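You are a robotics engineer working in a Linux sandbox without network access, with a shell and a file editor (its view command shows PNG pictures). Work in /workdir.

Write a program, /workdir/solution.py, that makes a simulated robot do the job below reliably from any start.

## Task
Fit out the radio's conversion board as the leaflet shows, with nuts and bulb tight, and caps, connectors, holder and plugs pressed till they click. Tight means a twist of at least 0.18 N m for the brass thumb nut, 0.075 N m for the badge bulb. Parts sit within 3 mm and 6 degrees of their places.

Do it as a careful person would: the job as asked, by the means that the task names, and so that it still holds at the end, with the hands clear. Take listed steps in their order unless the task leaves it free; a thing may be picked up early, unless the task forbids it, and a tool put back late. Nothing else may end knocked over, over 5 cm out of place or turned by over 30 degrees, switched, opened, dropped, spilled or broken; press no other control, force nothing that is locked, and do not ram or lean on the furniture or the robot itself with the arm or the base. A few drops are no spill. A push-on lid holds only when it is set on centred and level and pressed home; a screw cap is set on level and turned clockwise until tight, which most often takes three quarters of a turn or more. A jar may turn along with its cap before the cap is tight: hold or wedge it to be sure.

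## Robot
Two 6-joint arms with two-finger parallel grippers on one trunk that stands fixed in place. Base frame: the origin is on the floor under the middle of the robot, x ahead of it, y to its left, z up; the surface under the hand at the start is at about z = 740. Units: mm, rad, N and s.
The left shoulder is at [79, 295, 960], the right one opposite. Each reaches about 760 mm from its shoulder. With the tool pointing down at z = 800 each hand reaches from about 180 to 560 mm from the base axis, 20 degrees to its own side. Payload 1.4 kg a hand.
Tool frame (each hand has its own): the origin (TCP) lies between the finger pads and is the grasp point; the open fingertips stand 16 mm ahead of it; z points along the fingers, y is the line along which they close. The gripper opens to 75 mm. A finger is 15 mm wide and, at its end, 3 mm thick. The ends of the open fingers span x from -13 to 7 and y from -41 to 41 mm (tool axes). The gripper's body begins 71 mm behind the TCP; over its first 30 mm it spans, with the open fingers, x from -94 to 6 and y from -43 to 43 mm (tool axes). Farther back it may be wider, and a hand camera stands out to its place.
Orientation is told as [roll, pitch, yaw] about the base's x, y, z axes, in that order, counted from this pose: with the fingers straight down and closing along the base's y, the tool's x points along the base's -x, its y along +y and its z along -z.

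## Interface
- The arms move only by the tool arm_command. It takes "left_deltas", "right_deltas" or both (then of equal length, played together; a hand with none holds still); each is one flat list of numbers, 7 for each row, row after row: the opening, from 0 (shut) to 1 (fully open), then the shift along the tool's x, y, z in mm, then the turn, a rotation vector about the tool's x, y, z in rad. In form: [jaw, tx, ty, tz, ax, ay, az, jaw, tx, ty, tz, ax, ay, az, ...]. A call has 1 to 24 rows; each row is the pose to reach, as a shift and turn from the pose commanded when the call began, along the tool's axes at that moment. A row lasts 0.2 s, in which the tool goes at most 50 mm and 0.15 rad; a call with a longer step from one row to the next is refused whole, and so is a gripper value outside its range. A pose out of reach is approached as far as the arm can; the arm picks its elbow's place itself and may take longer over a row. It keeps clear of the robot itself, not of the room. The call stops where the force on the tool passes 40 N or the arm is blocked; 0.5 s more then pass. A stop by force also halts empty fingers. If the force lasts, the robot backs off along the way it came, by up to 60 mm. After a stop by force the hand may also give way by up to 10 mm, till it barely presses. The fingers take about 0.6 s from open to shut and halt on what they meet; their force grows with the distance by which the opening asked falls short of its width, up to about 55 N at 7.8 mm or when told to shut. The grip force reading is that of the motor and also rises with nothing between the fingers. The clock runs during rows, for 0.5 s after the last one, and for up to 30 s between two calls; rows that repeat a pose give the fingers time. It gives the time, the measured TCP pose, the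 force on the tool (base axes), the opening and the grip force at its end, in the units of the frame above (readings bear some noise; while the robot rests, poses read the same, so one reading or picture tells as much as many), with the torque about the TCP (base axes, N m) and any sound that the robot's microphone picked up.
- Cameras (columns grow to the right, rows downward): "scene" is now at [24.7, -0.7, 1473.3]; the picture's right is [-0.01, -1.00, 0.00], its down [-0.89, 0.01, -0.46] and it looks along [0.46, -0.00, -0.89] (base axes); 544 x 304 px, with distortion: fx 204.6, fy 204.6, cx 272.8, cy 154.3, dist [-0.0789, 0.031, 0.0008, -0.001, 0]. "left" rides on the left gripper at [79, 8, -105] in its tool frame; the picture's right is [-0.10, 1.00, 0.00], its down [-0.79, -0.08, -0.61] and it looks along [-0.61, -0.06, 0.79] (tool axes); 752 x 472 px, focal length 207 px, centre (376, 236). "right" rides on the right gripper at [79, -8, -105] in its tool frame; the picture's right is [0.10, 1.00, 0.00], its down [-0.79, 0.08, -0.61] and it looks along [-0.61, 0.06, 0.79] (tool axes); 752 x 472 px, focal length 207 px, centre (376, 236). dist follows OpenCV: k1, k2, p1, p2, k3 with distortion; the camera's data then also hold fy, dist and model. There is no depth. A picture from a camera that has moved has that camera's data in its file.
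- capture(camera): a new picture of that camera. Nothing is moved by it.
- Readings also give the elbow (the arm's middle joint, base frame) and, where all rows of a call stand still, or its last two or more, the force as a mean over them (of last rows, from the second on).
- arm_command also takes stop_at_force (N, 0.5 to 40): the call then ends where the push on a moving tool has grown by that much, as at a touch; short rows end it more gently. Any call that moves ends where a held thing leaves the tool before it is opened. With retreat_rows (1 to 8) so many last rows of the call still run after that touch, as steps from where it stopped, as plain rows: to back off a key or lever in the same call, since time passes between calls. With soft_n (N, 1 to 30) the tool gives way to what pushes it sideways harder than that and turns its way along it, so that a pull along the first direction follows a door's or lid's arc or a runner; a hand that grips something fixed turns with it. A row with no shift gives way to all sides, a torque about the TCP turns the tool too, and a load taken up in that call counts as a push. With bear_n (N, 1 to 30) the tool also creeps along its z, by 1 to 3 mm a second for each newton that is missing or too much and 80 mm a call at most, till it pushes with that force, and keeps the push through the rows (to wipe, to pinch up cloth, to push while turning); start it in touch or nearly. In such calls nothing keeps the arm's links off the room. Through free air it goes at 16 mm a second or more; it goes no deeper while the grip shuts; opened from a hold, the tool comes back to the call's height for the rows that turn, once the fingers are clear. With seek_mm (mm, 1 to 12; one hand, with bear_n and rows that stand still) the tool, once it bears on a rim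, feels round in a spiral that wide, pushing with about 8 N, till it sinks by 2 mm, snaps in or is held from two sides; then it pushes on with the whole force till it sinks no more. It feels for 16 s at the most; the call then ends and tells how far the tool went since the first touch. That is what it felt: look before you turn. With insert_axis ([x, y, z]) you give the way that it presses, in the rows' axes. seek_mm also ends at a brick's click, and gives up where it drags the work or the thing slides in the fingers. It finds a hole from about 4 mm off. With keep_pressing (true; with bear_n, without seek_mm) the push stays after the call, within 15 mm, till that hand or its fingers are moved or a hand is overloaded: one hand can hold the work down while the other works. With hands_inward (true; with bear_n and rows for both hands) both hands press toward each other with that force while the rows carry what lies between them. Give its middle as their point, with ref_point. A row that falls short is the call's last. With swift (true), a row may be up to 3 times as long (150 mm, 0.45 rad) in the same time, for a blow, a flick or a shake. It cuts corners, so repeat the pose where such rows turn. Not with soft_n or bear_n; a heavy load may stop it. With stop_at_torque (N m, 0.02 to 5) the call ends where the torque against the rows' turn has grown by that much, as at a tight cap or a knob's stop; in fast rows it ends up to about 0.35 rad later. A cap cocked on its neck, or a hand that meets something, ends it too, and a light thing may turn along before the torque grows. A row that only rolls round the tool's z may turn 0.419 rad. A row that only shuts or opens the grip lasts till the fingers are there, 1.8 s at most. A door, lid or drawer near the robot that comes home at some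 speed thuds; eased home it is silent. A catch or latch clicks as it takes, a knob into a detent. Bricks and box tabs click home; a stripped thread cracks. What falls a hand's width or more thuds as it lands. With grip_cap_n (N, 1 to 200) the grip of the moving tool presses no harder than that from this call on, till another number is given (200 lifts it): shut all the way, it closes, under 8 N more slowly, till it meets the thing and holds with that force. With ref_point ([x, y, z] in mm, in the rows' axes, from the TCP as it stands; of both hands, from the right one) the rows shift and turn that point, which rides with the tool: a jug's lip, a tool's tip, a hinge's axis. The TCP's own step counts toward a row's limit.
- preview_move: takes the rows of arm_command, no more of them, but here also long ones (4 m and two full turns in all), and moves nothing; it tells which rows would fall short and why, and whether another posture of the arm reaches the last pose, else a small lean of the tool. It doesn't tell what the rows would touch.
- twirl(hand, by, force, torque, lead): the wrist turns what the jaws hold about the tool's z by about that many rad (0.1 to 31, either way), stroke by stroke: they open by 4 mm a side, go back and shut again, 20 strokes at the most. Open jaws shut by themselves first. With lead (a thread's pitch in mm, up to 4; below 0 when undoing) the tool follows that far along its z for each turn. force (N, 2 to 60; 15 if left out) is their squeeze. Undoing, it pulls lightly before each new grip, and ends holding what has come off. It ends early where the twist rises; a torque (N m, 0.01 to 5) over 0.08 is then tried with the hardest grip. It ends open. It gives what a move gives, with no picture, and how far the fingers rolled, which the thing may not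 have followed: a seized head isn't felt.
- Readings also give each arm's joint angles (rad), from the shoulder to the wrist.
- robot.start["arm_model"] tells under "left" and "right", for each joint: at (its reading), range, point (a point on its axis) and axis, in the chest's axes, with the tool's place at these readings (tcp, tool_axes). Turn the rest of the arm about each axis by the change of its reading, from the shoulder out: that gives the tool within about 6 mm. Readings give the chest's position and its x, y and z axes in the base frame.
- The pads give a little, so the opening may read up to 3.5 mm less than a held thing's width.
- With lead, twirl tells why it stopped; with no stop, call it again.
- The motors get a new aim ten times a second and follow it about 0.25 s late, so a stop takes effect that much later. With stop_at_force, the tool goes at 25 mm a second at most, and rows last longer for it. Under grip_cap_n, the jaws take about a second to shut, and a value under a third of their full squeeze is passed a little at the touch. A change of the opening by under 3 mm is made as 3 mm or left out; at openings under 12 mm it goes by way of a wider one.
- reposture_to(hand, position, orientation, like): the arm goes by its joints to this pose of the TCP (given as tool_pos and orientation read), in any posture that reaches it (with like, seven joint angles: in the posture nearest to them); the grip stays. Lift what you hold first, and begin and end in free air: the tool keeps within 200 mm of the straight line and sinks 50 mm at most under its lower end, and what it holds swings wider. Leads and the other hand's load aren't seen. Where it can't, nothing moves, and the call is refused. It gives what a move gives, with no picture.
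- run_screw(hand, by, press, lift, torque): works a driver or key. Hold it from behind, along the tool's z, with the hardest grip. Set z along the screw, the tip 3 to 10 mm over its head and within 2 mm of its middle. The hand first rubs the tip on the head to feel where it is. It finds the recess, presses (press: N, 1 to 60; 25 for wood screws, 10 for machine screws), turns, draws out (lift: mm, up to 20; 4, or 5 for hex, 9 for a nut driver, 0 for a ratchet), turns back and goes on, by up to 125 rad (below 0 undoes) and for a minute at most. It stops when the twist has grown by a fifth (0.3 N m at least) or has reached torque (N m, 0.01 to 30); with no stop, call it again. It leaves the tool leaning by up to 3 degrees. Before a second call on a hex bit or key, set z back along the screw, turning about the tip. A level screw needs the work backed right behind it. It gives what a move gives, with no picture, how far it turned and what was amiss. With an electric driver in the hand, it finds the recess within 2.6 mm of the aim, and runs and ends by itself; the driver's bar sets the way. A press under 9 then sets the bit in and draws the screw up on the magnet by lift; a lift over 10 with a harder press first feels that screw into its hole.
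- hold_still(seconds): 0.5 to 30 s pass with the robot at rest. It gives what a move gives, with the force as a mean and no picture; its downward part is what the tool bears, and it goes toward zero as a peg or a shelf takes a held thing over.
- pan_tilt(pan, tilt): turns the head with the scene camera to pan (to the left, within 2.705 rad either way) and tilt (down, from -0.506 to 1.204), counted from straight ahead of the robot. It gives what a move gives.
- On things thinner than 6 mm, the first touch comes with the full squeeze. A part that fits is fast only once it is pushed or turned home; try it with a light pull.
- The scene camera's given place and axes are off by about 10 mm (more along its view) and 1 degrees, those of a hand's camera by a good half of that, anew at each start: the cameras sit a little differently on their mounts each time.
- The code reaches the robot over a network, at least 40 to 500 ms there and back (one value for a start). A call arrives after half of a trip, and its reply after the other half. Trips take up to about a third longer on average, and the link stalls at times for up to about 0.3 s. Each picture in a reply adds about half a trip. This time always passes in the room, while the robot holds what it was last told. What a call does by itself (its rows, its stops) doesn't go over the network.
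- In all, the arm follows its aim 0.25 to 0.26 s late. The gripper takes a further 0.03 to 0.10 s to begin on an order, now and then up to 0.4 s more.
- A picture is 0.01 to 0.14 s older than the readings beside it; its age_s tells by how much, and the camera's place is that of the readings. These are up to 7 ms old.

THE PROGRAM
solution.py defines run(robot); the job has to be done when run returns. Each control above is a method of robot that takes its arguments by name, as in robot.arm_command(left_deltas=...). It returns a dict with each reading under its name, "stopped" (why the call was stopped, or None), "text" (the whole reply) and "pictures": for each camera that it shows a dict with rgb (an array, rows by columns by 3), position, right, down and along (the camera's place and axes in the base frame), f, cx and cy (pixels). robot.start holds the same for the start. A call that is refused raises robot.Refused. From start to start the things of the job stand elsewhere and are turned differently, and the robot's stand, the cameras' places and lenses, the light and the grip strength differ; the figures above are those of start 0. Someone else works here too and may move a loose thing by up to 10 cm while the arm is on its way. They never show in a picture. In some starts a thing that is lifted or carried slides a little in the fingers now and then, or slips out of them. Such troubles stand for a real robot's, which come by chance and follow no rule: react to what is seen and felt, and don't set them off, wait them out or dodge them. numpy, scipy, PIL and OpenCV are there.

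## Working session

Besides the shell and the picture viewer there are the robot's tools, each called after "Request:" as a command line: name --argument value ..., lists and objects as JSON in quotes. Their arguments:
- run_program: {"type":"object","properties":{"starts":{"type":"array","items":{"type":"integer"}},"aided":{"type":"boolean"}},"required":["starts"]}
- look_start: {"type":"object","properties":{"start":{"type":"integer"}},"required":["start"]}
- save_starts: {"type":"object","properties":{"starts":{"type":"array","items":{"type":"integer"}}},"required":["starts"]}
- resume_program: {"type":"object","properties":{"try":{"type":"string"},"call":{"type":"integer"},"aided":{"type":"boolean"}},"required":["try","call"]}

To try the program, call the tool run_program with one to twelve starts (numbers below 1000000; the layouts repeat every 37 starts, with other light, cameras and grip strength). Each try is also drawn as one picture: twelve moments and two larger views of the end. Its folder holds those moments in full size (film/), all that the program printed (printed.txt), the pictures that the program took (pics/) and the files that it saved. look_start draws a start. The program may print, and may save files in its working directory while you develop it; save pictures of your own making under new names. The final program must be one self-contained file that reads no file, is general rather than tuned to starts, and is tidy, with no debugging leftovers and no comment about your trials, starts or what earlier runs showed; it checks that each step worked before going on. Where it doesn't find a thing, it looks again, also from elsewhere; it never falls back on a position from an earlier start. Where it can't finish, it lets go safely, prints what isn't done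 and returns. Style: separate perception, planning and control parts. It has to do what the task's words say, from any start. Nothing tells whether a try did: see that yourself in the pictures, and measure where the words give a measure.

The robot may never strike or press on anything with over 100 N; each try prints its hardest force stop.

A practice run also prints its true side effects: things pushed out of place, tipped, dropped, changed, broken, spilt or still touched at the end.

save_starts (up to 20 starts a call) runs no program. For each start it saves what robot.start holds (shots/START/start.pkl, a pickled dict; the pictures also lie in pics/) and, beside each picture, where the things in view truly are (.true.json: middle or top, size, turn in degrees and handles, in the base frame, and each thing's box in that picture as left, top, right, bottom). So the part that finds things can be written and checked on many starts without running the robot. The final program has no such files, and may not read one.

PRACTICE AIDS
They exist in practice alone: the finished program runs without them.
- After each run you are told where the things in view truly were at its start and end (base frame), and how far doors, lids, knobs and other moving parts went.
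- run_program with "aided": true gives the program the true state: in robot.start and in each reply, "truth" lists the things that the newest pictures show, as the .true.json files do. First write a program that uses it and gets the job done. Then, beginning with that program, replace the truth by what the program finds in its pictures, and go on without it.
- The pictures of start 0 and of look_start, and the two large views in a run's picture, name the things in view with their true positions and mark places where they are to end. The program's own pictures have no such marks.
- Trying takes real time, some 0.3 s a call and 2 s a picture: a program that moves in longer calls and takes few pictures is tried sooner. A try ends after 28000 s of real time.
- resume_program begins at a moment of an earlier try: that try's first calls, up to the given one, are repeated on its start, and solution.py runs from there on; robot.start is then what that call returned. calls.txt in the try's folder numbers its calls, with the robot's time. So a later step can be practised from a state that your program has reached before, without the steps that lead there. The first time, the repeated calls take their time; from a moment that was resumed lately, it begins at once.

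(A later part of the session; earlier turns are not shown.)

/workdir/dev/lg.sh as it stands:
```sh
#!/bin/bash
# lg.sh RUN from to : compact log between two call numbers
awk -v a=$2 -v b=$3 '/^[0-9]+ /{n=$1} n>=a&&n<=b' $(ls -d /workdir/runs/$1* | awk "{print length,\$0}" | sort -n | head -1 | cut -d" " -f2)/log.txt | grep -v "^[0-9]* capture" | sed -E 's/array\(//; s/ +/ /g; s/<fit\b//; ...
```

```bash
cd /workdir && cat src/f_planning.py
```

```text
# ======================================================================================
# Planning
# ======================================================================================

class Trouble(Exception):
    """A step did not go as planned; it may be tried again."""


YAWS, TILTS = np.arange(24) * 15 * DEG, np.arange(-60, 71, 5) * DEG
PICK_PLAY, RELEASE_PLAY, STROKE_PLAY = 14.0, 7.0, 10.0  # how much wider than the part the fingers open
STROKE_STEP = 7.5 * DEG
BEST_TILT = -8 * DEG    # the camera sees little of a place when it is tilted down toward the bench


@dataclass
class Grasps:
    """All ways to hold a kind: the tool's pose in the part's frame, width and cost."""
    tool: np.ndarray
    width: np.ndarray
    cost: np.ndarray


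@cache
def distance_to(kind):
    """A function that looks up how far points in a kind's frame are from it."""
    step, low = max(kind.radius / 60, 0.8), kind.low - 15
    last = np.ceil((kind.high + 15 - low) / step).astype(int)
    grid = low + step * np.moveaxis(np.indices(last + 1), 0, -1)
    field = reduce(np.minimum, (s.distance(grid) for s in kind.solids if s.bulky))

    def distance(points):
        cells = np.moveaxis((points - low) / step, -1, 0)
        inside = np.array([c.clip(0, n) for c, n in zip(cells, last)])
        return ndimage.map_coordinates(field, inside, order=1) + step * norm(cells - inside, axis=0)

    return distance


def room_round(kind, tools, balls):
    """For each tool pose in a part's frame, how far its balls stay from the part."""
    return (distance_to(kind)(apply(tools, balls[:, :3])) - balls[:, 3]).min(-1)


@cache
def grasps_of(kind):
    found = []
    for grip in kind.grips:
        balls = gripper_balls(grip.width + RELEASE_PLAY)
        for depth in np.arange(grip.depth, 14.1, 2)[:3]:
            for yaw in (np.array([0, 180]) + 90 * (grip.axis == "x")) * DEG:
                R = tool_axes(yaw, np.arange(-180, 180, 5) * DEG)
                tools = pose(R, grip.point - depth * R[:, :, 2])
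                cost = 0.04 * (depth - grip.depth) + 0.005 * abs(grip.point[0])
                found += [(tool, grip.width, cost) for tool in tools[room_round(kind, tools, balls) > 1]]
    return Grasps(*map(np.array, zip(*found)))


def in_line(kind, M, tool, gap):
    """The pose into which the fingers have turned a part that lay at M, going by their gap."""
    for grip in kind.grips:
        axis, closing = M[:3, "xy".index(grip.axis)], tool[:3, 1]
        if abs(grip.width - gap) < 4 and abs(axis[2]) < 0.5:
            turn = Rotation.align_vectors(closing * np.sign(axis @ closing), axis)[0].as_rotvec()
            return twist(np.r_[0, 0, 0, turn], apply(tool, (0, 0, 10))) @ M
    return M


def spins(kind, M):
    """The poses in which a thing is the same as at M."""
    turns = kind.turns or (len(YAWS) if abs(M[2, 2]) > 0.7 else 1)
    return M @ pose(rot("z", np.arange(turns) * 2 * np.pi / turns))


def leans_of(kind):
    """Poses, from its place, in which a part may be let go there: level or leaning on an edge."""
    angles = np.arange(-kind.lean, kind.lean + 0.01, 5 * DEG)
    edges = np.outer(-np.sign(angles.round(3)), (0, kind.high[1] - 3, 0))
    R = rot("x", angles)
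    return pose(R, edges * (1 - 0.45 * abs(angles))[:, None] - (R @ edges[..., None])[..., 0])


def aligned(kind, M, like):
    """Of the poses in which a thing is the same as at M, the one next to `like`."""
    R = M[:3, :3].T @ like[:3, :3]
    spin = np.arctan2(R[1, 0] - R[0, 1], R[0, 0] + R[1, 1])
    if kind.turns:
        spin = np.round(spin * kind.turns / (2 * np.pi)) * 2 * np.pi / kind.turns
    return M @ pose(rot("z", spin))


def tilt_of(R):
    return np.arctan2(-R[..., 2, 0], -R[..., 2, 2])


def lowest(tools, balls):
    return (tools[..., 2, :3] @ balls[:, :3].T - balls[:, 3]).min(-1) + tools[..., 2, 3]


def line(A, B, step=12.0):
    """Poses on the straight way from A to B, without A."""
    move = untwist(B @ inv(A), A[:3, 3])
    n = int(max(norm(move[:3]), 200 * norm(move[3:])) / step) + 1
    return np.array([twist(move * (i + 1) / n, A[:3, 3]) @ A for i in range(n)])


@dataclass
class Leg:
    """One pick and place; `start` and `end` are poses of the part."""
    arm: Arm
    start: np.ndarray
    grasp: np.ndarray           # the tool's pose in the part's frame
    gap: float                  # of the open fingers
    width: float = None         # of the part between them; None if that will show only then
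    end: np.ndarray = None
    lean: np.ndarray = None     # if the end is the part's place: its pose there when it is let go
    trailing: bool = False      # whether the part's cord lay stretched out behind it


class RimSearch:
    """Where an opening lies from where it was seen, given the spots at which it was missed."""
    SPOTS = np.mgrid[-6:6.1:0.5, -6:6.1:0.5].reshape(2, -1).T

    def __init__(self, capture, doubt):
        self.capture, self.aim = capture, np.zeros(2)
        self.odds = (1 + (self.SPOTS @ inv(1.5 * doubt + 0.8 * np.eye(2)) * self.SPOTS).sum(1) / 6) ** -4

    def _catches(self, at):
        return np.exp(-(norm(self.SPOTS - at, axis=-1) / self.capture) ** 3)

    def missed(self, at):
        self.odds *= 1 - 0.85 * self._catches(at)
        self.aim = self.SPOTS[(self._catches(self.SPOTS[:, None]) @ self.odds).argmax()]


class Planner:
    """Finds grasps, regrasps, viewpoints and paths in a scene."""
    FAR = 20.0                      # clearances are not told apart beyond this
    HOISTED = (0.15, 1.35, 1.4)     # shoulder, elbow and wrist with the hand raised high

    def __init__(self, scene):
        self.scene, self.arms = scene, list(scene.arms.values())
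        self.dice, self.setbacks = np.random.default_rng(0), []     # tool poses at which a step failed
        self.reserved = []      # kinds that count as standing on the board

    def blur(self, shape):
        """Noise for costs, so that a way which has failed is not taken again and again."""
        return 0.15 * len(self.setbacks) * self.dice.random(shape)

    # ---- what the arms can do

    def clearance(self, tools, balls, but=()):
        """For each tool pose, how far the balls that it carries stay from all things."""
        x, y, z = centres = (tools[:, :3, :3] @ balls[:, :3].T + tools[:, :3, 3:]).swapaxes(0, 1).astype("f4")
        body = np.minimum(np.maximum(x - TRUNK_FRONT, z - TRUNK_TOP),
                          np.hypot(x - shoulder(1)[0], abs(y) - shoulder(1)[1]) - SHOULDER_RADIUS)
        room = np.minimum(0.6 * (body - balls[:, 3]).min(1), self.FAR)
        top = np.where(x > self.scene.leaflet.pose[0, 3] - 80, LEAFLET.high[2], 105)
        which, ball = np.nonzero(z - balls[:, 3] < TABLE + top + self.FAR)
        points, radii = centres[:, which, ball], balls[ball, 3].astype("f4")
        obstacles = [(t.kind, t.pose) for t in self.scene.things if t not in but and not t.held]
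        for kind, M in obstacles + [(kind, self.scene.board.pose) for kind in self.reserved]:
            corners, close = apply(M, kind.corners), np.arange(len(radii))
            for k in (1, 0, 2):
                beyond = abs(points[k, close] - (corners[:, k].min() + corners[:, k].max()) / 2)
                close = close[beyond - radii[close] < np.ptp(corners[:, k]) / 2 + self.FAR]
            local = apply(inv(M), points[:, close].T)
            np.minimum.at(room, which[close], distance_to(kind)(local) - radii[close])
        return room

    def costs(self, tools, gap, lift=0.0, but=(), margin=1.5, floor=TABLE + 1.0, spare=0.03):
        """How awkward each tool pose is for either arm; infinite where it cannot be taken."""
        balls = gripper_balls(gap)
        room = np.array([np.minimum(arm.reach(tools)[1], arm.reach(shifted(tools, lift * UP))[1])
                         for arm in self.arms])
        usable = (room.max(0) > spare) & (lowest(tools, balls) > floor)
        free = np.zeros(len(tools))
        free[usable] = self.clearance(tools[usable], balls, but)
        cost = 0.6 * np.exp(-np.maximum(free - margin, 0) / 2.5)
        cost = cost + 0.4 * np.exp(-np.maximum(room, -0.1) / 0.1) + 1.5 * np.exp(-np.maximum(room, 0) / 0.035)
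        for M in self.setbacks:
            cost += np.exp(-(((tools - M)[:, :3] / (0.7, 0.7, 0.7, 60)) ** 2).sum((1, 2)))
        return np.where((room > spare) & usable & (free > margin), cost, np.inf)

    def can_take(self, arm, tool, width, thing):
        """Whether the arm reaches a pose with the thing, and its fingers have room there."""
        balls = gripper_balls(width)
        return (arm.reach(tool)[1] > -0.05 and lowest(tool, balls) > TABLE - 8
                and self.clearance(tool[None], balls, [thing])[0] > -3)

    def hemmed_in(self, thing, fittings):
        """Whether a part can hardly be taken, or will be harder to take with the fittings in place."""
        grasps, loose = grasps_of(thing.kind), [t for t in self.scene.parts if t.loose]
        tools = (spins(thing.kind, squared(thing))[:, None] @ grasps.tool).reshape(-1, 4, 4)
        tools = tools[(abs(tools[:, 2, 1]) < 0.1) & (abs(tilt_of(tools)) < 61 * DEG)]
        costs = []
        for self.reserved in (fittings, self.reserved):
            cost = self.costs(tools, grasps.width.min() + PICK_PLAY, 30, loose, 5) + 0.5 * tilt_of(tools) ** 2
            costs.append(cost.min(initial=np.inf))
        return not costs[0] < costs[1] + 0.3

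    # ---- getting a part from where it lies to its place

    def _holds(self, thing, tools, extra, play, lift, tilt_cost):
        """Of tool poses by choice and grasp: for each arm and grasp the least cost and its choice."""
        grasps = grasps_of(thing.kind)
        cost = np.full((2,) + tools.shape[:2], np.inf)
        level = (abs(tools[..., 2, 1]) < 0.36) & (abs(tilt_of(tools)) < TILTS[-1])
        for width in set(grasps.width):
            some = level & (grasps.width == width)
            cost[:, some] = np.maximum(*[self.costs(tools[some], width + p, lift, [thing]) for p in (0, play)])
        steep = np.maximum(abs(tilt_of(tools)) - 35 * DEG, 0) / (15 * DEG)
        cost += tilt_cost * (((tilt_of(tools) - BEST_TILT) / (45 * DEG)) ** 2 + 2 * steep ** 2) + extra
        return cost.min(1), cost.argmin(1)

    def _room_on_mat(self, thing):
        """For each cell of the mat, how far it is from anything but the thing."""
        scene = self.scene
        bare = scene.mat | scene.footprint(thing.kind, thing.pose, 10) & thing.loose
        for other in scene.things:
            if other is not thing:
                bare &= ~scene.footprint(other.kind, other.pose, 3)
        bare &= abs(scene.CELLS[..., 1] - scene.board.pose[1, 3]) < 440
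        bare &= (scene.CELLS[..., 0] > TRUNK_FRONT + 50) | (abs(scene.CELLS[..., 1]) > 200)
        if thing.kind is PLUG:
            root, outward = scene.cord_root
            cords = scene.CELLS - root[:2]
            bare &= (norm(cords, axis=-1) < CORD_LENGTH) & (cords @ outward[:2] > 0)
        elif thing.kind in (BAR, NUT, LEVER, HOLDER, BULB):
            bare &= ~scene.footprint(CORD_ARCH, scene.board.pose, 30)
        return ndimage.distance_transform_edt(np.pad(bare, 1))[1:-1, 1:-1] * scene.CELL

    def _room_at(self, room, xy):
        cells = (xy - self.scene.CELLS[0, 0]) / self.scene.CELL
        return ndimage.map_coordinates(room, np.moveaxis(cells, -1, 0), order=1)

    def _free_spots(self, thing, axes):
        """Spots on the bare mat, and by spot, axes and yaw the cost of laying the thing there."""
        scene, kind, room = self.scene, thing.kind, self._room_on_mat(thing)
        near = np.min([norm(scene.CELLS - shoulder(arm.side)[:2], axis=-1) for arm in self.arms], axis=0) < 660
        spots, left = [], room * near
        while left.max() > min((kind.high - kind.low)[:2]) / 2 + 14:
            spots.append(scene.CELLS[np.unravel_index(left.argmax(), left.shape)])
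            left[norm(scene.CELLS - spots[-1], axis=-1) < 45] = 0
        spots = np.reshape(spots, (-1, 2))
        poses = kind.resting(rot("z", YAWS) @ axes[:, None], (0, 0))
        gaps = self._room_at(room, spots[:, None, None, None] + apply(poses, kind.hull)[..., :2]).min(-1)
        return spots, np.where(gaps > 9, np.exp(-gaps / 8), np.inf) + self._cord_cost(kind, spots, poses)

    def _cord_cost(self, kind, spots, poses):
        """By spot and pose: the supply should not come down on its plug, which trails behind
        it, and the plug should hold the cord stretched out, clear of the bar and the nuts."""
        scene = self.scene
        if kind is SUPPLY:
            trail = scene.last_seen(PLUG)[:2, 3] - spots[:, None, None] - apply(poses, CORD_ROOT)[..., :2]
            return 1.5 * np.maximum((unit(trail) * poses[..., :2, 0]).sum(-1) + 0.1, 0)
        if kind is not PLUG:
            return 0.0
        root = scene.cord_root[0][:2]
        cords = root + np.linspace(0, 1, 15)[:, None, None] * (spots - root)
        cost = np.maximum(170 - norm(spots - root, axis=1), 0) / 200 * bool(scene.loose(NUT))
        for part in scene.loose(BAR) + scene.loose(NUT):
            cost += np.exp(-np.maximum(norm(cords - part.middle[:2], axis=-1).min(0) - part.kind.radius, 0) / 25)
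        return cost[:, None, None] + 0.15 * (1 + (unit(spots - root)[:, None, None] * poses[..., :2, 2]).sum(-1))

    def has_room_for(self, thing):
        return np.isfinite(self._free_spots(thing, thing.pose[None, :3, :3])[1]).any()

    @staticmethod
    def _layings(kind):
        """Axes in which a part may be let go on the mat, with the rest that it then takes."""
        rests = [R for R in kind.rests if R is kind.rests[0] or R is UPRIGHT]
        layings = [(R, k, 0.0) for k, R in enumerate(rests)]
        layings += [(R @ rot(grip.axis, share * kind.self_righting), k, 0.5 * share ** 2)
                    for k, R in enumerate(rests) for grip in kind.grips for share in (-1, -0.6, 0.6, 1)
                    if kind.self_righting and abs(R[2, "xy".index(grip.axis)]) < 0.5]
        return len(rests), *map(np.array, zip(*layings))

    def _stopovers(self, thing, axes):
        """Spots, and the cost of holding the part there by arm, spot, laying, yaw and grasp."""
        kind, grasps = thing.kind, grasps_of(thing.kind)
        spots, crowding = self._free_spots(thing, axes)
        tools = kind.resting(axes, (0, 0))[:, None] @ grasps.tool
        gap = grasps.width.max() + PICK_PLAY
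        usable = ((abs(tools[..., 2, 1]) < 0.01) & (abs(tilt_of(tools)) < 61 * DEG)
                  & (lowest(tools, gripper_balls(gap)) > TABLE + 1))
        height = np.median(tools[usable][:, 2, 3])
        grid = pose(tool_axes(YAWS[:, None], TILTS), np.c_[spots, np.full(len(spots), height)][:, None, None])
        table = self.costs(grid.reshape(-1, 4, 4), gap, 30, [thing], min(3 + kind.radius / 4, 10), TABLE - 6, 0.08)
        table = table.reshape((2,) + grid.shape[:3]).astype("f4") + 0.1 * TILTS.astype("f4") ** 2
        yaw = np.round(np.arctan2(-tools[..., 0, 1], tools[..., 1, 1]) / YAWS[1]).astype(int)
        tilt = abs(tilt_of(tools)[..., None] - TILTS).argmin(-1)
        cost = table[:, :, (yaw[:, None] + np.arange(len(YAWS))[:, None]) % len(YAWS), tilt[:, None]]
        return spots, cost + (np.where(usable, 0, np.inf)[:, None] + crowding[..., None]).astype("f4")

    def next_leg(self, thing, goal):
        """The first leg of the cheapest way to the goal, over regrasps on the mat if need be."""
        kind, grasps = thing.kind, grasps_of(thing.kind)
        starts, goals, leans = spins(kind, squared(thing)), spins(kind, goal), leans_of(kind)
        goals, leans = np.repeat(goals, len(leans), 0), np.tile(leans, (len(goals), 1, 1))
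        pick, start = self._holds(thing, starts[:, None] @ grasps.tool, 0, PICK_PLAY, 30, 0.1)
        put, end = self._holds(thing, (goals @ leans)[:, None] @ grasps.tool, 3 * abs(leans[:, 2, 1:2]), RELEASE_PLAY,
                               kind.entry + kind.approach, kind.tilt_cost)
        if np.isinf(put.min()):
            raise Trouble(f"the place of the {kind.name} is out of reach")
        own = 1 + grasps.cost + self.blur(pick.shape)
        onward = put
        if np.isfinite(pick.min()) and (pick + own + put).min() > put.min() + 2.2:
            rests, axes, settles, risk = self._layings(kind)
            spots, stop = self._stopovers(thing, axes)
            for _ in range(3):
                value = (stop[:, :, :rests] + (own + onward).astype("f4")[:, None, None, None]).min((0, 4))
                if not kind.turns:
                    upright = axes[:rests, 2, 2] > 0.9
                    value[:, upright] = value[:, upright].min(-1, keepdims=True)
                via = stop + (value[:, settles] + risk[:, None]).astype("f4")[..., None]
                onward = np.minimum(put, via.min((1, 2, 3), initial=np.inf))
        total = pick + own + onward
        a, g = np.unravel_index(total.argmin(), total.shape)
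        if np.isinf(total[a, g]):
            return self.haul(thing)
        width = grasps.width[g]
        leg = Leg(self.arms[a], starts[start[a, g]], grasps.tool[g], width + PICK_PLAY, width, goals[end[a, g]])
        if put[a, g] <= onward[a, g]:
            leg.lean = leans[end[a, g]]
        else:
            spot, laying, yaw = np.unravel_index(via[a, ..., g].argmin(), via.shape[1:4])
            leg.end = kind.resting(rot("z", YAWS[yaw]) @ axes[laying], spots[spot])
        return leg

    def haul(self, thing):
        """A leg that pinches a part at any angle at all, only to bring it within easy reach."""
        level = tool_axes(np.arange(0, 360, 5)[:, None] * DEG, np.r_[-40:34:10, 34:60:2] * DEG).reshape(-1, 3, 3)
        best = np.inf, None
        for lean in np.r_[0, 8, 16, 22:45:4] * DEG:
            if best[0] > 4 * np.sin(lean) ** 2 + 1.2:
                axes = (level @ rot("x", np.unique([-lean, lean]))[:, None]).reshape(-1, 3, 3)
                best = min(best, self._pinch(thing, axes), key=lambda pair: pair[0])
        if best[1] is None:
            raise Trouble(f"the {thing.kind.name} is out of reach")
        return best[1]

    def _pinch(self, thing, R):
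        """The cost and the leg of the best pinch with the tool's axes among R."""
        kind, start, width = thing.kind, squared(thing), min(grip.width for grip in thing.kind.grips)
        ideal = np.array([pose(R, apply(start, grip.point) - grip.depth * R[:, :, 2]) for grip in kind.grips])
        shallow, short = -(13 - kind.grips[0].depth) * R[:, :, 2], -np.clip(kind.radius / 4, 3.5, 12) * R[:, :, 2] * (1, 1, 0)
        tools = np.array([shifted(ideal, by) for by in (0, shallow, shallow + short)])
        some = np.max([arm.reach(tools)[1] for arm in self.arms], axis=0) > -0.03
        some[some] = room_round(kind, inv(start) @ tools[some], gripper_balls(FULL_GAP)[::12]) > 1
        tools, ideal = tools[some], np.broadcast_to(ideal, tools.shape)[some]
        best = np.inf, None
        for gap in np.linspace(width + PICK_PLAY, FULL_GAP, 5):
            balls = gripper_balls(gap)
            lift = TABLE + np.maximum(1.2 - 3 * abs(tools[:, 2, 1]) - lowest(tools, gripper_balls(width)),
                                      -5 - lowest(tools, balls))
            lifted = shifted(tools, np.outer(np.clip(lift, 0, 5), UP))
            room = room_round(kind, inv(start) @ lifted, balls)
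            bite = distance_to(kind)(apply(inv(start) @ lifted, PAD_POINTS)).min(1)
            good = (room > 1) & (lift < 5.2) & (bite < 0.65 * distance_to(kind)(np.array([kind.grips[0].point])))
            fits = lifted[good]
            cost = (self.costs(fits, gap, 25, [thing], -2, TABLE - 5.5, -0.03) + 2 * np.exp(-room[good] / 3) + gap / 100
                    + 0.3 * tilt_of(fits) ** 2 + 4 * fits[:, 2, 1] ** 2 + self.blur((2, len(fits)))
                    + 0.03 * norm(fits - ideal[good], axis=(1, 2)) + 0.3 * np.maximum(bite[good] + 5, 0)
                    + bool(kind.turns) * kind.radius / 15 * (1 - abs(fits[:, :3, 1] @ start[:3, :3]).max(1)))
            if cost.min(initial=np.inf) < best[0]:
                a, k = np.unravel_index(cost.argmin(), cost.shape)
                best = cost.min(), Leg(self.arms[a], start, inv(start) @ fits[k], gap)
        return best

    def drag(self, thing):
        """An arm, and the poses between which the back of a shut finger draws a far part nearer;
        None where there is no room for that."""
        R = tool_axes(np.arange(-60, 61, 5)[:, None] * DEG, np.arange(50, 66, 2.5) * DEG).reshape(-1, 3, 3)
        R = (R @ rot("z", np.array([[-90], [90]]) * DEG)).reshape(-1, 3, 3)
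        outward, beyond = unit(R[:, :, 2] * (1, 1, 0)), np.linspace(2, thing.kind.radius + 5, 6)[:, None]
        top = 2 * thing.middle[2] - TABLE
        tips = thing.middle + (top - 4.5 - thing.middle[2]) * UP + beyond[..., None] * outward
        firsts = pose(R, tips - R @ (0.5, 0, FINGER[0, 0]))
        for way in (45, 30, 18):
            ends = [M.reshape(-1, 4, 4) for M in (firsts, shifted(firsts, -way * outward))]
            cost = np.maximum(*[self.costs(tools, 0, 25, [thing], 2, TABLE + 2, -0.01) for tools in ends])
            cost += (-2 * R[:, 2, 2] - 3 * beyond / beyond[-1]).ravel() + self.blur(cost.shape)
            a, k = np.unravel_index(cost.argmin(), cost.shape)
            if np.isfinite(cost[a, k]):
                return self.arms[a], ends[0][k], ends[1][k]
        return None

    def resting_place(self, thing, leg):
        """Where a held part can be laid as it lay, within easy reach; at worst where it came from."""
        start, arm = leg.start, leg.arm
        spots, crowding = self._free_spots(thing, start[None, :3, :3])
        ends = thing.kind.resting(rot("z", YAWS) @ start[:3, :3], spots[:, None]).reshape(-1, 4, 4)
        cost = self.costs(ends @ leg.grasp, leg.width + PICK_PLAY, 30, [thing], 3, TABLE - 6)[self.arms.index(arm)]
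        cost += np.maximum(norm(ends[:, :2, 3] - shoulder(arm.side)[:2], axis=1) - 430, 0) / 150
        cost -= 0.5 * (thing.kind is SUPPLY) * ends[:, :3, 0] @ self.scene.board.pose[:3, 0]
        cost -= 1.5 * (thing.kind is PLUG) * ends[:, :3, 2] @ start[:3, 2]     # or the cord winds round a finger
        cost += 2 * crowding.ravel() + norm(ends[:, :3, 3] - start[:3, 3], axis=1) / 1000 + self.blur(cost.shape)
        return start if np.isinf(cost.min(initial=np.inf)) else ends[cost.argmin()]

    # ---- working on a part that is in its place

    def stroke(self, thing, seat):
        """An arm, the tool's poses in the seat's frame for one clockwise stroke, and the width."""
        grasps = grasps_of(thing.kind)
        tilts = tilt_of(grasps.tool)
        some = np.flatnonzero((abs(tilts) < 61 * DEG) & (grasps.tool[:, 1, 1] > 0.9))
        tools = pose(rot("z", -np.arange(0, 2 * np.pi - 0.01, STROKE_STEP)))[:, None] @ grasps.tool[some]
        width = grasps.width[0]
        cost = np.maximum(*[self.costs(seat @ tools.reshape(-1, 4, 4), width + play, 12, [thing])
                            for play in (0, STROKE_PLAY)]).reshape((2,) + tools.shape[:2])
        own = grasps.cost[some] + 0.5 * tilts[some] ** 2 + self.blur((2, 1, len(some)))
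        best = np.inf, None
        for steps in (18, 15, 12, 9, 7, 5, 3, 2):
            total = sum(np.roll(cost, -k, 1) for k in range(steps + 1)) / (steps + 1) + own + 8 / steps
            a, first, g = np.unravel_index(total.argmin(), total.shape)
            if total[a, first, g] < best[0]:
                best = total[a, first, g], (self.arms[a], np.roll(tools[:, g], -first, 0)[:steps + 1], width)
        if best[1] is None:
            raise Trouble(f"no way to turn the {thing.kind.name}")
        return best[1]

    def poke(self, thing, seat):
        """An arm, the tool's pose in the seat's frame with its shut fingers on top of the part,
        and the point of the tool that touches."""
        R = tool_axes(YAWS[:, None], TILTS).reshape(-1, 3, 3)
        tips = np.array([(FINGER_FRONT, 0, FINGER[0, 0]), (FINGER[0, 1], 0, FINGER[0, 0])])
        points = np.exp(-(R[:, 2] @ tips.T)) @ tips / np.exp(-(R[:, 2] @ tips.T)).sum(1, keepdims=True)
        tools = pose(R, thing.kind.high[2] * UP - (R @ points[..., None])[..., 0])
        cost = self.costs(seat @ tools, 0, 30, [thing]) + tilt_of(R) ** 2 + self.blur((2, len(R)))
        a, k = np.unravel_index(cost.argmin(), cost.shape)
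        if np.isinf(cost[a, k]):
            raise Trouble(f"no way to press on the {thing.kind.name}")
        return self.arms[a], tools[k], points[k]

    # ---- looking and travelling

    def viewpoint(self, point, distance, arm=None, sight=-UP):
        """An arm and a tool pose from which its camera sees the point along about `sight`."""
        rays = unit(np.array([(x, 0, 1) for x in (-0.3, -0.1, 0.05)]))
        R = tool_axes(YAWS[:, None], np.arange(-20, 51, 10) * DEG).reshape(-1, 1, 3, 3)
        reaches = np.array([1, 1.15, 1.35, 1.7, 2.2])[:, None, None]
        looks = (R @ rays[..., None])[..., 0] + 0 * reaches[..., None]
        tools = pose(R, point - looks * distance * reaches[..., None] - R @ CAMERA_AT).reshape(-1, 4, 4)
        cost = self.costs(tools, FULL_GAP, margin=12, floor=TABLE + 25)
        cost += (1.5 * np.log(reaches) + 1.5 * (1 - looks @ sight) + 0.15 * (rays[:, 0] + 0.3)).ravel()
        cost += self.blur(cost.shape)
        for row, other in zip(cost, self.arms):
            row += 0.06 * norm(other.reach(tools)[0] - other.q, axis=1) + (np.inf if arm not in (None, other) else 0)
        sights = apply(tools, CAMERA_AT) - point
        bodies = [t.body for t in self.scene.things if norm(t.middle - point) > 5]
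        cost += 2.0 * (cast(point + 6 * UP, unit(sights), bodies)[0] < norm(sights, axis=1))
        a, k = np.unravel_index(cost.argmin(), cost.shape)
        if np.isinf(cost[a, k]):
            raise Trouble("there is no viewpoint")
        return self.arms[a], tools[k]

    @staticmethod
    def raised(arm, M, balls, level):
        """M lifted till all balls are over the level, and drawn into reach if need be."""
        return arm.within_reach(shifted(M, max(level - lowest(M, balls), 0) * UP))

    def path(self, arm, target, balls):
        """Readings that lead the tool up, across over everything, and down to the target."""
        here = arm.pose
        for level in TABLE + np.array([45, 75, 110, 150, 200, 260]):
            tops = [self.raised(arm, M, balls, level) for M in (here, target)]
            if arm.reach(np.array(tops))[1].min() < 0:
                continue
            q0, q1 = (arm.joints_for(top) for top in tops)
            across = np.linspace(q0, q1, int(abs(q1 - q0).max() / 0.03) + 2)[1:]
            tools = np.array([arm.pose_at(q) for q in across])
            ends = self.clearance(np.array([here, target]), balls).min()
            if (lowest(tools, balls).min() > TABLE + 40
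                    and self.clearance(tools, balls).min() > (14 if level < TABLE + 150 else min(ends, 8) - 1)):
                up, down = line(here, tops[0]), line(tops[1], target)
                return [*map(arm.joints_for, up), *across, *map(arm.joints_for, down)]
        raise Trouble("no free path")

    def lead_in(self, arm, target, balls, supply, trailing):
        """Readings that take the supply to a spot from which its cord will trail behind it to
        the target, or None where it will anyway. Across the board the cord has to hang free."""
        here, there = supply.pose, target @ supply.local
        outward = -unit(there[:3, 0] * (1, 1, 0))
        crossing = (there[:3, 3] - here[:3, 3]) @ outward > 40 and self.scene.on_board((here + there)[:3, 3] / 2)
        straight = trailing and here[:3, 0] @ there[:3, 0] > 0.65 and not self.setbacks
        if not crossing and (straight or not self.scene.on_board(there[:3, 3])):
            return None
        heights = (250, 215, 180, 145) if crossing else (65, 80, 100)
        angles, ranks = (a.ravel() for a in np.meshgrid(np.arange(-90, 91, 15) * DEG, range(len(heights))))
        root, ways = apply(there, CORD_ROOT), rot("z", angles) @ outward
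        tools = shifted(target, 160 * ways - 35 * outward + np.outer(TABLE + np.take(heights, ranks) - root[2], UP))
        cords = root + np.array([110, 140, 170])[:, None, None] * ways
        cost = np.exp(-self._room_at(self._room_on_mat(supply), cords[..., :2]) / 15).sum(0) * crossing
        cost += 0.3 * angles ** 2 + 0.35 * ranks + 2 * self.blur(cost.shape)
        cost += 9 * (arm.reach(tools)[1] < 0.01) + 9 * (self.clearance(tools, balls) < 12)
        if cost.min() > 8:
            return None
        if not crossing:
            return self.path(arm, tools[cost.argmin()], balls)
        up = [*map(arm.joints_for, line(arm.pose, self.raised(arm, arm.pose, balls, TABLE + 110)))]
        down = arm.joints_for(tools[cost.argmin()])
        return [*up, *(np.r_[q[0], self.HOISTED, q[4:]] for q in (up[-1], down)), down]


def is_far(thing):
    """Whether a part lies beyond where fingers can close on it safely."""
    return stretch_to(thing.middle) > 686


def squared(thing):
    """The pose of a thing with its small errors of lean taken out."""
    M = settled(thing.kind, thing.pose)
    return shifted(M, thing.middle - apply(M, thing.kind.middle))
```

```bash
cd /workdir && dev/lg.sh 038_start119 895 1020 170 | head -150
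```

```text
895 1653s l glide<pick<fetch 3 [579.5 348.7 755.3] F [6.2 -0.1 3.1]  gap 25.5 0.3
 fit plug 75 0.88 2 [0.2 1.9 0.2 0.1 -0.1 -0.1]
897 1655s l close<pick<fetch 2 [579. 348.8 755.2] F [0.41 -0.28 1.61]  gap 10.4 55.7
898 1657s l glide<rise<pick 3 [578.2 349.2 775.8] F [-0.7 -0.9 -2.9]  gap 10.4 55.4
 fit plug 53 0.90 0 [-0. 0.2 0.2 0.3 -0.1 -0.1]
900 1662s l travel<come_over 17 [511.6 162.6 867.3] F [-1.3 -0.6 1.7]  gap 10.4 55.8
 fit board 685 0.88 1 [-0.3 0.5 0.8 -0.1 0.1 -0. ]
 fit plug 53 0.70 0 [-0.1 -0.1 0.1 -0.1 -0.2 -0. ]
902 1664s l glide<come_over 4 [511.4 160. 824.8] F [-0.1 0.5 1.9]  gap 10.4 55.8
 at [-0.6 0.5 21.1 -0.1 0.4 0. ]
 fit board 766 0.89 1 [-0.2 0.1 0.4 0. 0.1 -0.1]
 fit amplifier 448 0.61 2 [-0.1 -0.6 -0.6 0.1 0.1 0.1]
 fit plug 53 0.67 0 [-0. -0.1 -0.3 -0.3 -0.2 -0. ]
 fit plug 53 0.66 0 [-0. -0.2 -0.5 -0.4 -0.2 0. ]
 fit plug 52 0.66 0 [-0. -0.4 -0.4 -1.5 -0. 0. ]
 seen [-0.8 0.7 21. 0. 0.3 0. ] slid [0.6 0.3 -0.1] sd [0.2 0.4] 
904 1666s l glide 3 [510.2 159.9 816.3] F [1.7 0.1 0.5]  gap 10.4 55.8
 at [0.3 -0.7 12.7 0.1 -0.3 -0. ]
 fit board 767 0.90 3 [-0.1 0.3 0.8 -0. 0. -0.2]
 fit amplifier 464 0.65 1 [-0.1 -0.4 -0.5 0.1 -0. 0. ]
 fit plug 52 0.67 0 [-0. -0.3 -0.9 -0.2 -0.2 -0. ]
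 fit plug 53 0.66 0 [-0. 0. -0.3 0.2 -0.2 -0. ]
 fit plug 53 0.63 0 [-0. 0.1 -0.4 1.1 -0.3 -0. ]
 seen [0.2 -0.6 12.2 0.1 -0.3 0. ] slid [0.6 0.4 -0. ] sd [0.2 0.4] 
906 1668s l glide 3 [511.2 158.4 813.7] F [1. 0.8 2.6]  gap 10.4 56.0
 at [1.5 0.3 9.9 -0.3 -1.2 -0. ]
907 1670s l press 4 [510.8 159.1 811.5] F [-1.57 0.63 8.21]  gap 10.4 56.1
 at [1.4 -0.4 8.6 -0.4 -1.1 0. ]
908 1672s l press 4 [511.4 159.8 807.6] F [-4.59 -0.56 9.87]  gap 10.4 55.5
 at [0.3 0.2 4.9 -0.5 -0.5 0. ]
909 1673s l press 4 [510.9 160. 805.8] F [3.12 1.25 11.88]  gap 10.4 55.8
 at [-0. -0.2 3.5 -0.3 -0.2 0. ]
910 1675s l press 4 [510.5 160.2 801. ] F [1.28 -0.08 14.52]  gap 10.4 55.9 heard: snap
 at [-1.2 -0.4 -0.9 -0.2 0.5 -0. ]
911 1677s l press 6 [511.2 159.3 805.7] F [2.2 0.8 -0.1]  gap 10.4 56.2
 at [1. 0.1 2. -0.3 -0.8 -0. ]
912 1678s l open<let_go 1 [511.2 159.6 805.5] F [-0.17 -0.13 1.35]  gap 18.5 0.0
913 1680s l glide<withdraw<let_go 4 [512.6 171. 828.8] F [0.3 -0.2 -2.5]  gap 18.5 0.1
 fit board 748 0.93 4 [-0.2 0.9 1.1 0. 0.1 -0.1]
 fit plug 67 0.61 2 [1.1 -0.6 0.3 0.4 0.4 -0. ]
 fit plug 67 0.61 2 [1.1 -0.6 0.3 0.4 0.4 -0. ]
 RESTS [0.36 0.93 0.45 -0.27 0.24 -0. ] 
CHECKPOINT 914
STEP fit 16 lever connector
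 LEG lever connector [476. 226. 747.] left yaw -51 tilt 25 -> yaw -4 tilt 25 final lean -0.00 width 30
915 1684s l travel<pick<fetch 13 [459.8 180.5 871.8] F [6.2 1.9 -0.3]  gap 44.5 0.1
916 1687s l travel<pick<fetch 13 [472. 223.9 794.9] F [-4.4 1.2 0.2]  gap 44.5 0.0
 fit board 292 0.30 23 [-4.6 -7.2 -0.7 0.2 2. 1.5]
 fit board 303 0.29 8 [-4.3 -4.9 1.4 -0.3 -0. -0.5]
 fit board 354 0.55 2 [-13.7 -2.1 0.2 -0.3 0.1 6.3]
 fit board 292 0.30 23 [-4.6 -7.2 -0.7 0.2 2. 1.5]
 fit lever connector 202 0.90 1 [1.2 -1.4 -1.3 0.3 -0.1 -0.2]
918 1690s l glide<pick<fetch 3 [473. 224.8 779.4] F [-0.3 0.3 1.2]  gap 44.5 0.2
919 1692s l glide<pick<fetch 3 [473.2 225.6 762.6] F [-1.7 0.4 1.5]  gap 44.5 0.1
 fit board 242 0.26 20 [0.6 -6.9 1.4 -0.7 1.8 0.3]
 fit board 246 0.27 7 [-1.6 -6.2 -0. -0.1 0.2 0.5]
 fit board 236 0.89 1 [-13.2 -7.9 -0.2 0. -0.1 6.4]
 fit lever connector 219 0.72 3 [1.2 -1.4 -1.1 0.8 0.5 0.2]
921 1694s l close<pick<fetch 2 [473.8 226. 762.3] F [-1.77 0.31 2.11]  gap 28.7 56.1
922 1696s l glide<rise<pick 3 [474.5 226.7 784.4] F [0.2 0.2 -1. ]  gap 28.7 55.2
 fit lever connector 209 0.70 3 [0.7 -1. -0.9 1.3 0.8 0.8]
924 1700s l travel<come_over 12 [472.1 -15.4 847.9] F [2.6 -2.1 -0.4]  gap 28.7 56.6
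 fit board 806 0.92 2 [0.8 -0.9 1. -0.2 -0.1 0.1]
 fit lever connector 201 0.73 2 [1. 0. -0.6 -0.2 0.9 0.7]
926 1702s l glide<come_over 5 [474.1 -14.9 797.4] F [0.5 -1.1 0.8]  gap 28.7 55.5
 at [-0.7 -0.8 18. -0. 0.3 -0.3]
 fit board 656 0.89 2 [-0.2 1.1 -0.5 0. 0.1 0.1]
 fit amplifier 527 0.69 7 [0.4 -0.3 -0.4 0. 0. 0.5]
 fit lever connector 210 0.78 1 [1.5 0.1 -0.9 -0.2 0.5 0.7]
 seen [0.2 -1. 18.6 -0.2 0.2 -0.3] slid [0.1 0.7 1.8] sd [0.2 1. ] 
928 1704s l glide 3 [474.8 -15.4 786.4] F [0.8 -1.3 1.1]  gap 28.7 55.9
 at [0.4 -0.2 7.5 -0.2 0.2 -0.1]
 fit board 572 0.82 0 [-0.2 -0. -0.1 0. 0. 0. ]
 fit amplifier 529 0.64 2 [0.5 0.3 -0.3 0. 0.1 0.1]
 fit lever connector 210 0.69 1 [1.2 0.1 -0.7 -0. 0.3 0.5]
 seen [0.4 -0.1 7.7 -0.2 0.2 -0. ] slid [0.1 0.8 1.9] sd [0.2 1. ] 
930 1706s l glide 3 [475.4 -14.4 782. ] F [1.4 -2.4 -0.1]  gap 28.7 55.8
 at [0.2 0. 3.3 0.1 -0.1 0.1]
931 1708s l press 4 [474.6 -14.3 778.7] F [2.47 -2.6 6.21]  gap 28.7 55.5
 at [-0.3 -0.3 0.5 0.3 -0.2 0. ]
932 1710s l press 4 [474.2 -14.2 778. ] F [-0.58 0.07 9.77]  gap 28.7 56.1
 at [-0.8 -0.6 0.4 -0. 0.1 0.2]
933 1711s l press 4 [473.5 -13.5 776.5] F [-1.77 1.49 13.09]  gap 28.7 56.3
 at [-1.2 -1.8 -0.5 -0.4 0.2 0.3]
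934 1713s l press 4 [472.5 -13.1 775. ] F [1.77 -1.85 17.37]  gap 28.7 56.0 heard: snap
 at [-1.9 -2.6 -1.1 -0.4 0.2 0.2]
935 1715s l press 4 [475.1 -14.9 778.5] F [2.7 -2.9 3.2]  gap 28.7 55.7
 at [-0.1 0.5 -0.2 0.4 -0.2 0.3]
936 1716s l open<let_go 1 [474.7 -14.3 777.4] F [2.15 -2.13 0.63]  gap 36.8 0.2
937 1718s l glide<withdraw<let_go 4 [467.8 -15.5 804.7] F [2.9 -2.5 -2.4]  gap 36.7 0.0
 fit board 573 0.87 2 [-0.6 -1.1 0.4 -0. 0.1 -0.1]
 fit lever connector 194 0.80 1 [1.4 0.1 -0.7 -0.3 -0.1 0.7]
 RESTS [-0.01 0.35 0.09 0.03 -0.21 0.48] 
CHECKPOINT 938
STEP fit 17 lever connector
 LEG lever connector [356. 263. 747.] left yaw -48 tilt 30 -> yaw 3 tilt 30 final lean -0.00 width 30
939 1722s l travel<pick<fetch 13 [350.7 263.4 791.7] F [-1.1 0. 2.1]  gap 43.7 0.0
 fit lever connector 202 0.93 7 [2.4 -1.4 -0.7 0.4 0.3 0. ]
941 1724s l glide<pick<fetch 3 [352.5 263.2 776.7] F [0.1 0.3 2.3]  gap 43.7 0.0
942 1725s l glide<pick<fetch 3 [353.6 263.2 760.7] F [-1. 0. 1.8]  gap 43.7 0.0
 fit lever connector 227 0.81 4 [1.5 -1.6 -0.9 0.5 0.9 -0.1]
944 1727s l close<pick<fetch 2 [353.6 263. 760.7] F [-0.13 0.38 1.72]  gap 28.7 56.3
945 1729s l glide<rise<pick 3 [354.1 262.5 784.8] F [0.1 0.5 -2.1]  gap 28.7 56.0
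 fit lever connector 201 0.78 8 [2.2 -2.4 -1.3 1.9 2.2 0.8]
947 1733s l travel<come_over 14 [472.7 -72.3 850.5] F [3.9 -5.1 0.9]  gap 28.7 55.7
 fit board 691 0.87 4 [1.5 -0.2 1.4 -0.3 -0.1 0.1]
 fit lever connector 185 0.78 4 [1.1 0.2 -0.4 -0.8 1. 0.4]
949 1735s l glide<come_over 5 [477. -71.7 798.8] F [0. -0.5 2.3]  gap 28.7 55.9
 at [1.4 -1.4 19.8 -0.1 -0.3 -0.3]
 fit board 641 0.79 4 [-1.1 0.3 -0.9 0.1 0.2 -0.1]
 fit amplifier 501 0.66 3 [0.6 0.6 -0.5 -0.1 -0.1 0.2]
 fit lever connector 205 0.77 3 [1.2 0.1 -0.5 -0.6 1. 0.3]
 seen [1.9 -0.5 20.8 -0.5 -0.5 -0.2] slid [0.2 -0.1 3. ] sd [0.2 1.1] 
951 1738s l glide 4 [475.9 -72.4 786.4] F [-0.5 1.8 0.8]  gap 28.7 56.1
 at [0.4 -0. 8.3 -0.4 -0.1 -0. ]
 fit board 541 0.75 1 [-0.5 0. 0.1 0. 0. -0.1]
 fit amplifier 491 0.69 0 [0. 0.1 -0.1 -0. -0.1 0.2]
 fit lever connector 201 0.80 3 [1.3 0.1 -0.4 -0.4 0.2 0.2]
 seen [0.5 0.2 8.4 -0.3 -0.2 0. ] slid [0.3 -0.4 3. ] sd [0.2 1. ] 
953 1740s l glide 3 [477.4 -71.4 781.4] F [0.8 -2.3 3.6]  gap 28.7 56.2
 at [-0.7 2. 3.7 0.7 0.1 0.3]
954 1742s l press 4 [476.6 -70.8 779.7] F [0.03 -1.05 9.56]  gap 28.7 56.1
 at [-1.6 1.3 3.1 0.8 0.5 0.4]
955 1743s l press 4 [476. -70.1 776.2] F [0.68 -1.6 10.5 ]  gap 28.7 55.7
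 at [-1. -0.7 -0.3 0.2 0.4 0.1]
956 1745s l press 4 [474.5 -70.3 774.3] F [0.42 0.17 13.12]  gap 28.7 55.7 heard: snap
 at [-1.8 -1.4 -1.7 0.2 0.4 0.2]
957 1747s l press 4 [476.9 -71.1 777. ] F [-3.8 3.9 4.1]  gap 28.7 56.2
 at [-0.6 1.2 -0.6 1. -0. 0.3]
958 1748s l open<let_go 1 [476.9 -70.5 776.2] F [-4.17 4.01 1.73]  gap 36.8 0.4
959 1750s l glide<withdraw<let_go 4 [468.3 -71.4 800.9] F [1.5 -0.8 -3.2]  gap 36.7 0.0
 fit board 557 0.83 3 [-0.1 -0.9 1. -0.2 -0.1 -0.1]
 fit lever connector 186 0.81 5 [2.8 0. -0.6 -0.5 2.2 0.4]
 RESTS [0.14 0.49 0.46 -1.49 -0.26 0.23] 
CHECKPOINT 960
STEP fit 18 lamp holder
961 1755s l park<travel<observe 19 [289.4 474.8 998.8] F [3.5 2.7 2. ]  gap 74.8 0.1
962 1758s r travel<observe<inspect 11 [542.4 -376.7 794.4] F [-2.7 0.4 1.1]  gap 74.8 0.1
964 1760s r travel<observe<inspect 4 [545.8 -372.7 792.2] F [-1.8 0.4 1.4]  gap 74.8 0.0
 LEG lamp holder [562. -294. 753.] right yaw 5 tilt 15 -> yaw -90 tilt 15 [475. -197. 753.] width 26
966 1767s r travel<pick<fetch 18 [573.7 -295.1 795.5] F [3.6 -1.2 0.7]  gap 39.8 0.1
 fit board 248 0.81 6 [-0.2 -1.3 1.3 0.3 0. -0. ]
 fit lamp holder 137 0.71 2 [-1.1 0.9 0.9 -0. 0.1 0. ]
968 1769s r glide<pick<fetch 3 [572.7 -293.1 780.4] F [-0.7 -0.2 1.6]  gap 39.8 0.0
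969 1770s r glide<pick<fetch 3 [572.4 -293.9 765.2] F [-0.1 -0.1 1.5]  gap 39.8 0.1
 fit board 232 0.80 4 [-1.3 -0.2 -0.1 0.1 0.1 0.1]
 fit lamp holder 140 0.58 1 [-0.6 -0.2 0.4 -0. 0. -0.1]
971 1772s r close<pick<fetch 2 [572.4 -293.6 765.1] F [-0.79 -0.26 1.93]  gap 25.0 56.0
972 1774s r glide<rise<pick 3 [572.5 -294.4 785.5] F [7.4 -0.2 -2.6]  gap 25.0 56.5
 fit lamp holder 115 0.63 1 [1.6 0.3 -1.5 0. -0.1 -0.1]
```

```bash
cd /workdir && ls runs/038_start119 runs/038_start119/film; ls runs/038_start119/st | tail -420 | head -150 | tr '\n' ' '; cat dev/sw.py; cat dev/cz.py
```

```text
runs/038_start119:
calls.txt
ck1019.pkl
ck111.pkl
ck1405.pkl
ck203.pkl
ck223.pkl
ck267.pkl
ck31.pkl
ck312.pkl
ck359.pkl
ck4.pkl
ck405.pkl
ck451.pkl
ck47.pkl
ck512.pkl
ck561.pkl
ck569.pkl
ck592.pkl
ck614.pkl
ck68.pkl
ck702.pkl
ck724.pkl
ck825.pkl
ck873.pkl
ck889.pkl
ck91.pkl
ck914.pkl
ck938.pkl
ck960.pkl
film
film.png
log.txt
pics
printed.txt
solution.py
st
sum.txt

runs/038_start119/film:
00_0s.png
01_53s.png
02_139s.png
03_220s.png
04_424s.png
05_655s.png
06_900s.png
07_1111s.png
08_1524s.png
09_1876s.png
10_2435s.png
11_2696s.png
247.jpg 247.pkl 25.jpg 25.pkl 250.jpg 250.pkl 252.jpg 252.pkl 254.jpg 254.pkl 256.jpg 256.pkl 267.jpg 267.pkl 27.jpg 27.pkl 270.jpg 270.pkl 273.jpg 273.pkl 276.jpg 276.pkl 280.jpg 280.pkl 283.jpg 283.pkl 288.jpg 288.pkl 29.jpg 29.pkl 290.jpg 290.pkl 293.jpg 293.pkl 296.jpg 296.pkl 299.jpg 299.pkl 301.jpg 301.pkl 303.jpg 303.pkl 31.jpg 31.pkl 312.jpg 312.pkl 316.jpg 316.pkl 318.jpg 318.pkl 321.jpg 321.pkl 324.jpg 324.pkl 326.jpg 326.pkl 331.jpg 331.pkl 336.jpg 336.pkl 339.jpg 339.pkl 34.jpg 34.pkl 343.jpg 343.pkl 345.jpg 345.pkl 347.jpg 347.pkl 349.jpg 349.pkl 359.jpg 359.pkl 363.jpg 363.pkl 365.jpg 365.pkl 368.jpg 368.pkl 37.jpg 37.pkl 371.jpg 371.pkl 374.jpg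 374.pkl 379.jpg 379.pkl 383.jpg 383.pkl 386.jpg 386.pkl 389.jpg 389.pkl 391.jpg 391.pkl 393.jpg 393.pkl 395.jpg 395.pkl 40.jpg 40.pkl 405.jpg 405.pkl 409.jpg 409.pkl 411.jpg 411.pkl 413.jpg 413.pkl 416.jpg 416.pkl 419.jpg 419.pkl 42.jpg 42.pkl 421.jpg 421.pkl 426.jpg 426.pkl 428.jpg 428.pkl 431.jpg 431.pkl 434.jpg 434.pkl 437.jpg 437.pkl 439.jpg 439.pkl 441.jpg 441.pkl 443.jpg 443.pkl 451.jpg 451.pkl 454.jpg 454.pkl 456.jpg 456.pkl 459.jpg 459.pkl 462.jpg 462.pkl 464.jpg 464.pkl 469.jpg 469.pkl 47.jpg 47.pkl """sw.py RUN:n:span ... : plain + overlay panels"""
from sv import *
ps=[]
for a in sys.argv[1:]:
    r,n,span=a.split(':'); p=panel(r,n,float(span),440); ps.append(p)
cv2.imwrite('/workdir/v/a.png',grid(ps,3))
"""cz.py RUN n,n,.. [x0 y0 x1 y1] : plain crops"""
from sv import *
r=sys.argv[1]; ps=[]
for a in sys.argv[2:]:
    n,*b=a.split(','); s,im,v=load(r,n); x0,y0,w=map(int,b) if b else (140,0,470)
    c=cv2.resize(gam(im,.6)[y0:y0+w,x0:x0+w],(420,420),interpolation=cv2.INTER_CUBIC); cv2.putText(c,n,(4,16),0,.55,(255,255,255),1); ps.append(c)
cv2.imwrite('/workdir/v/a.png',grid(ps,3))
```

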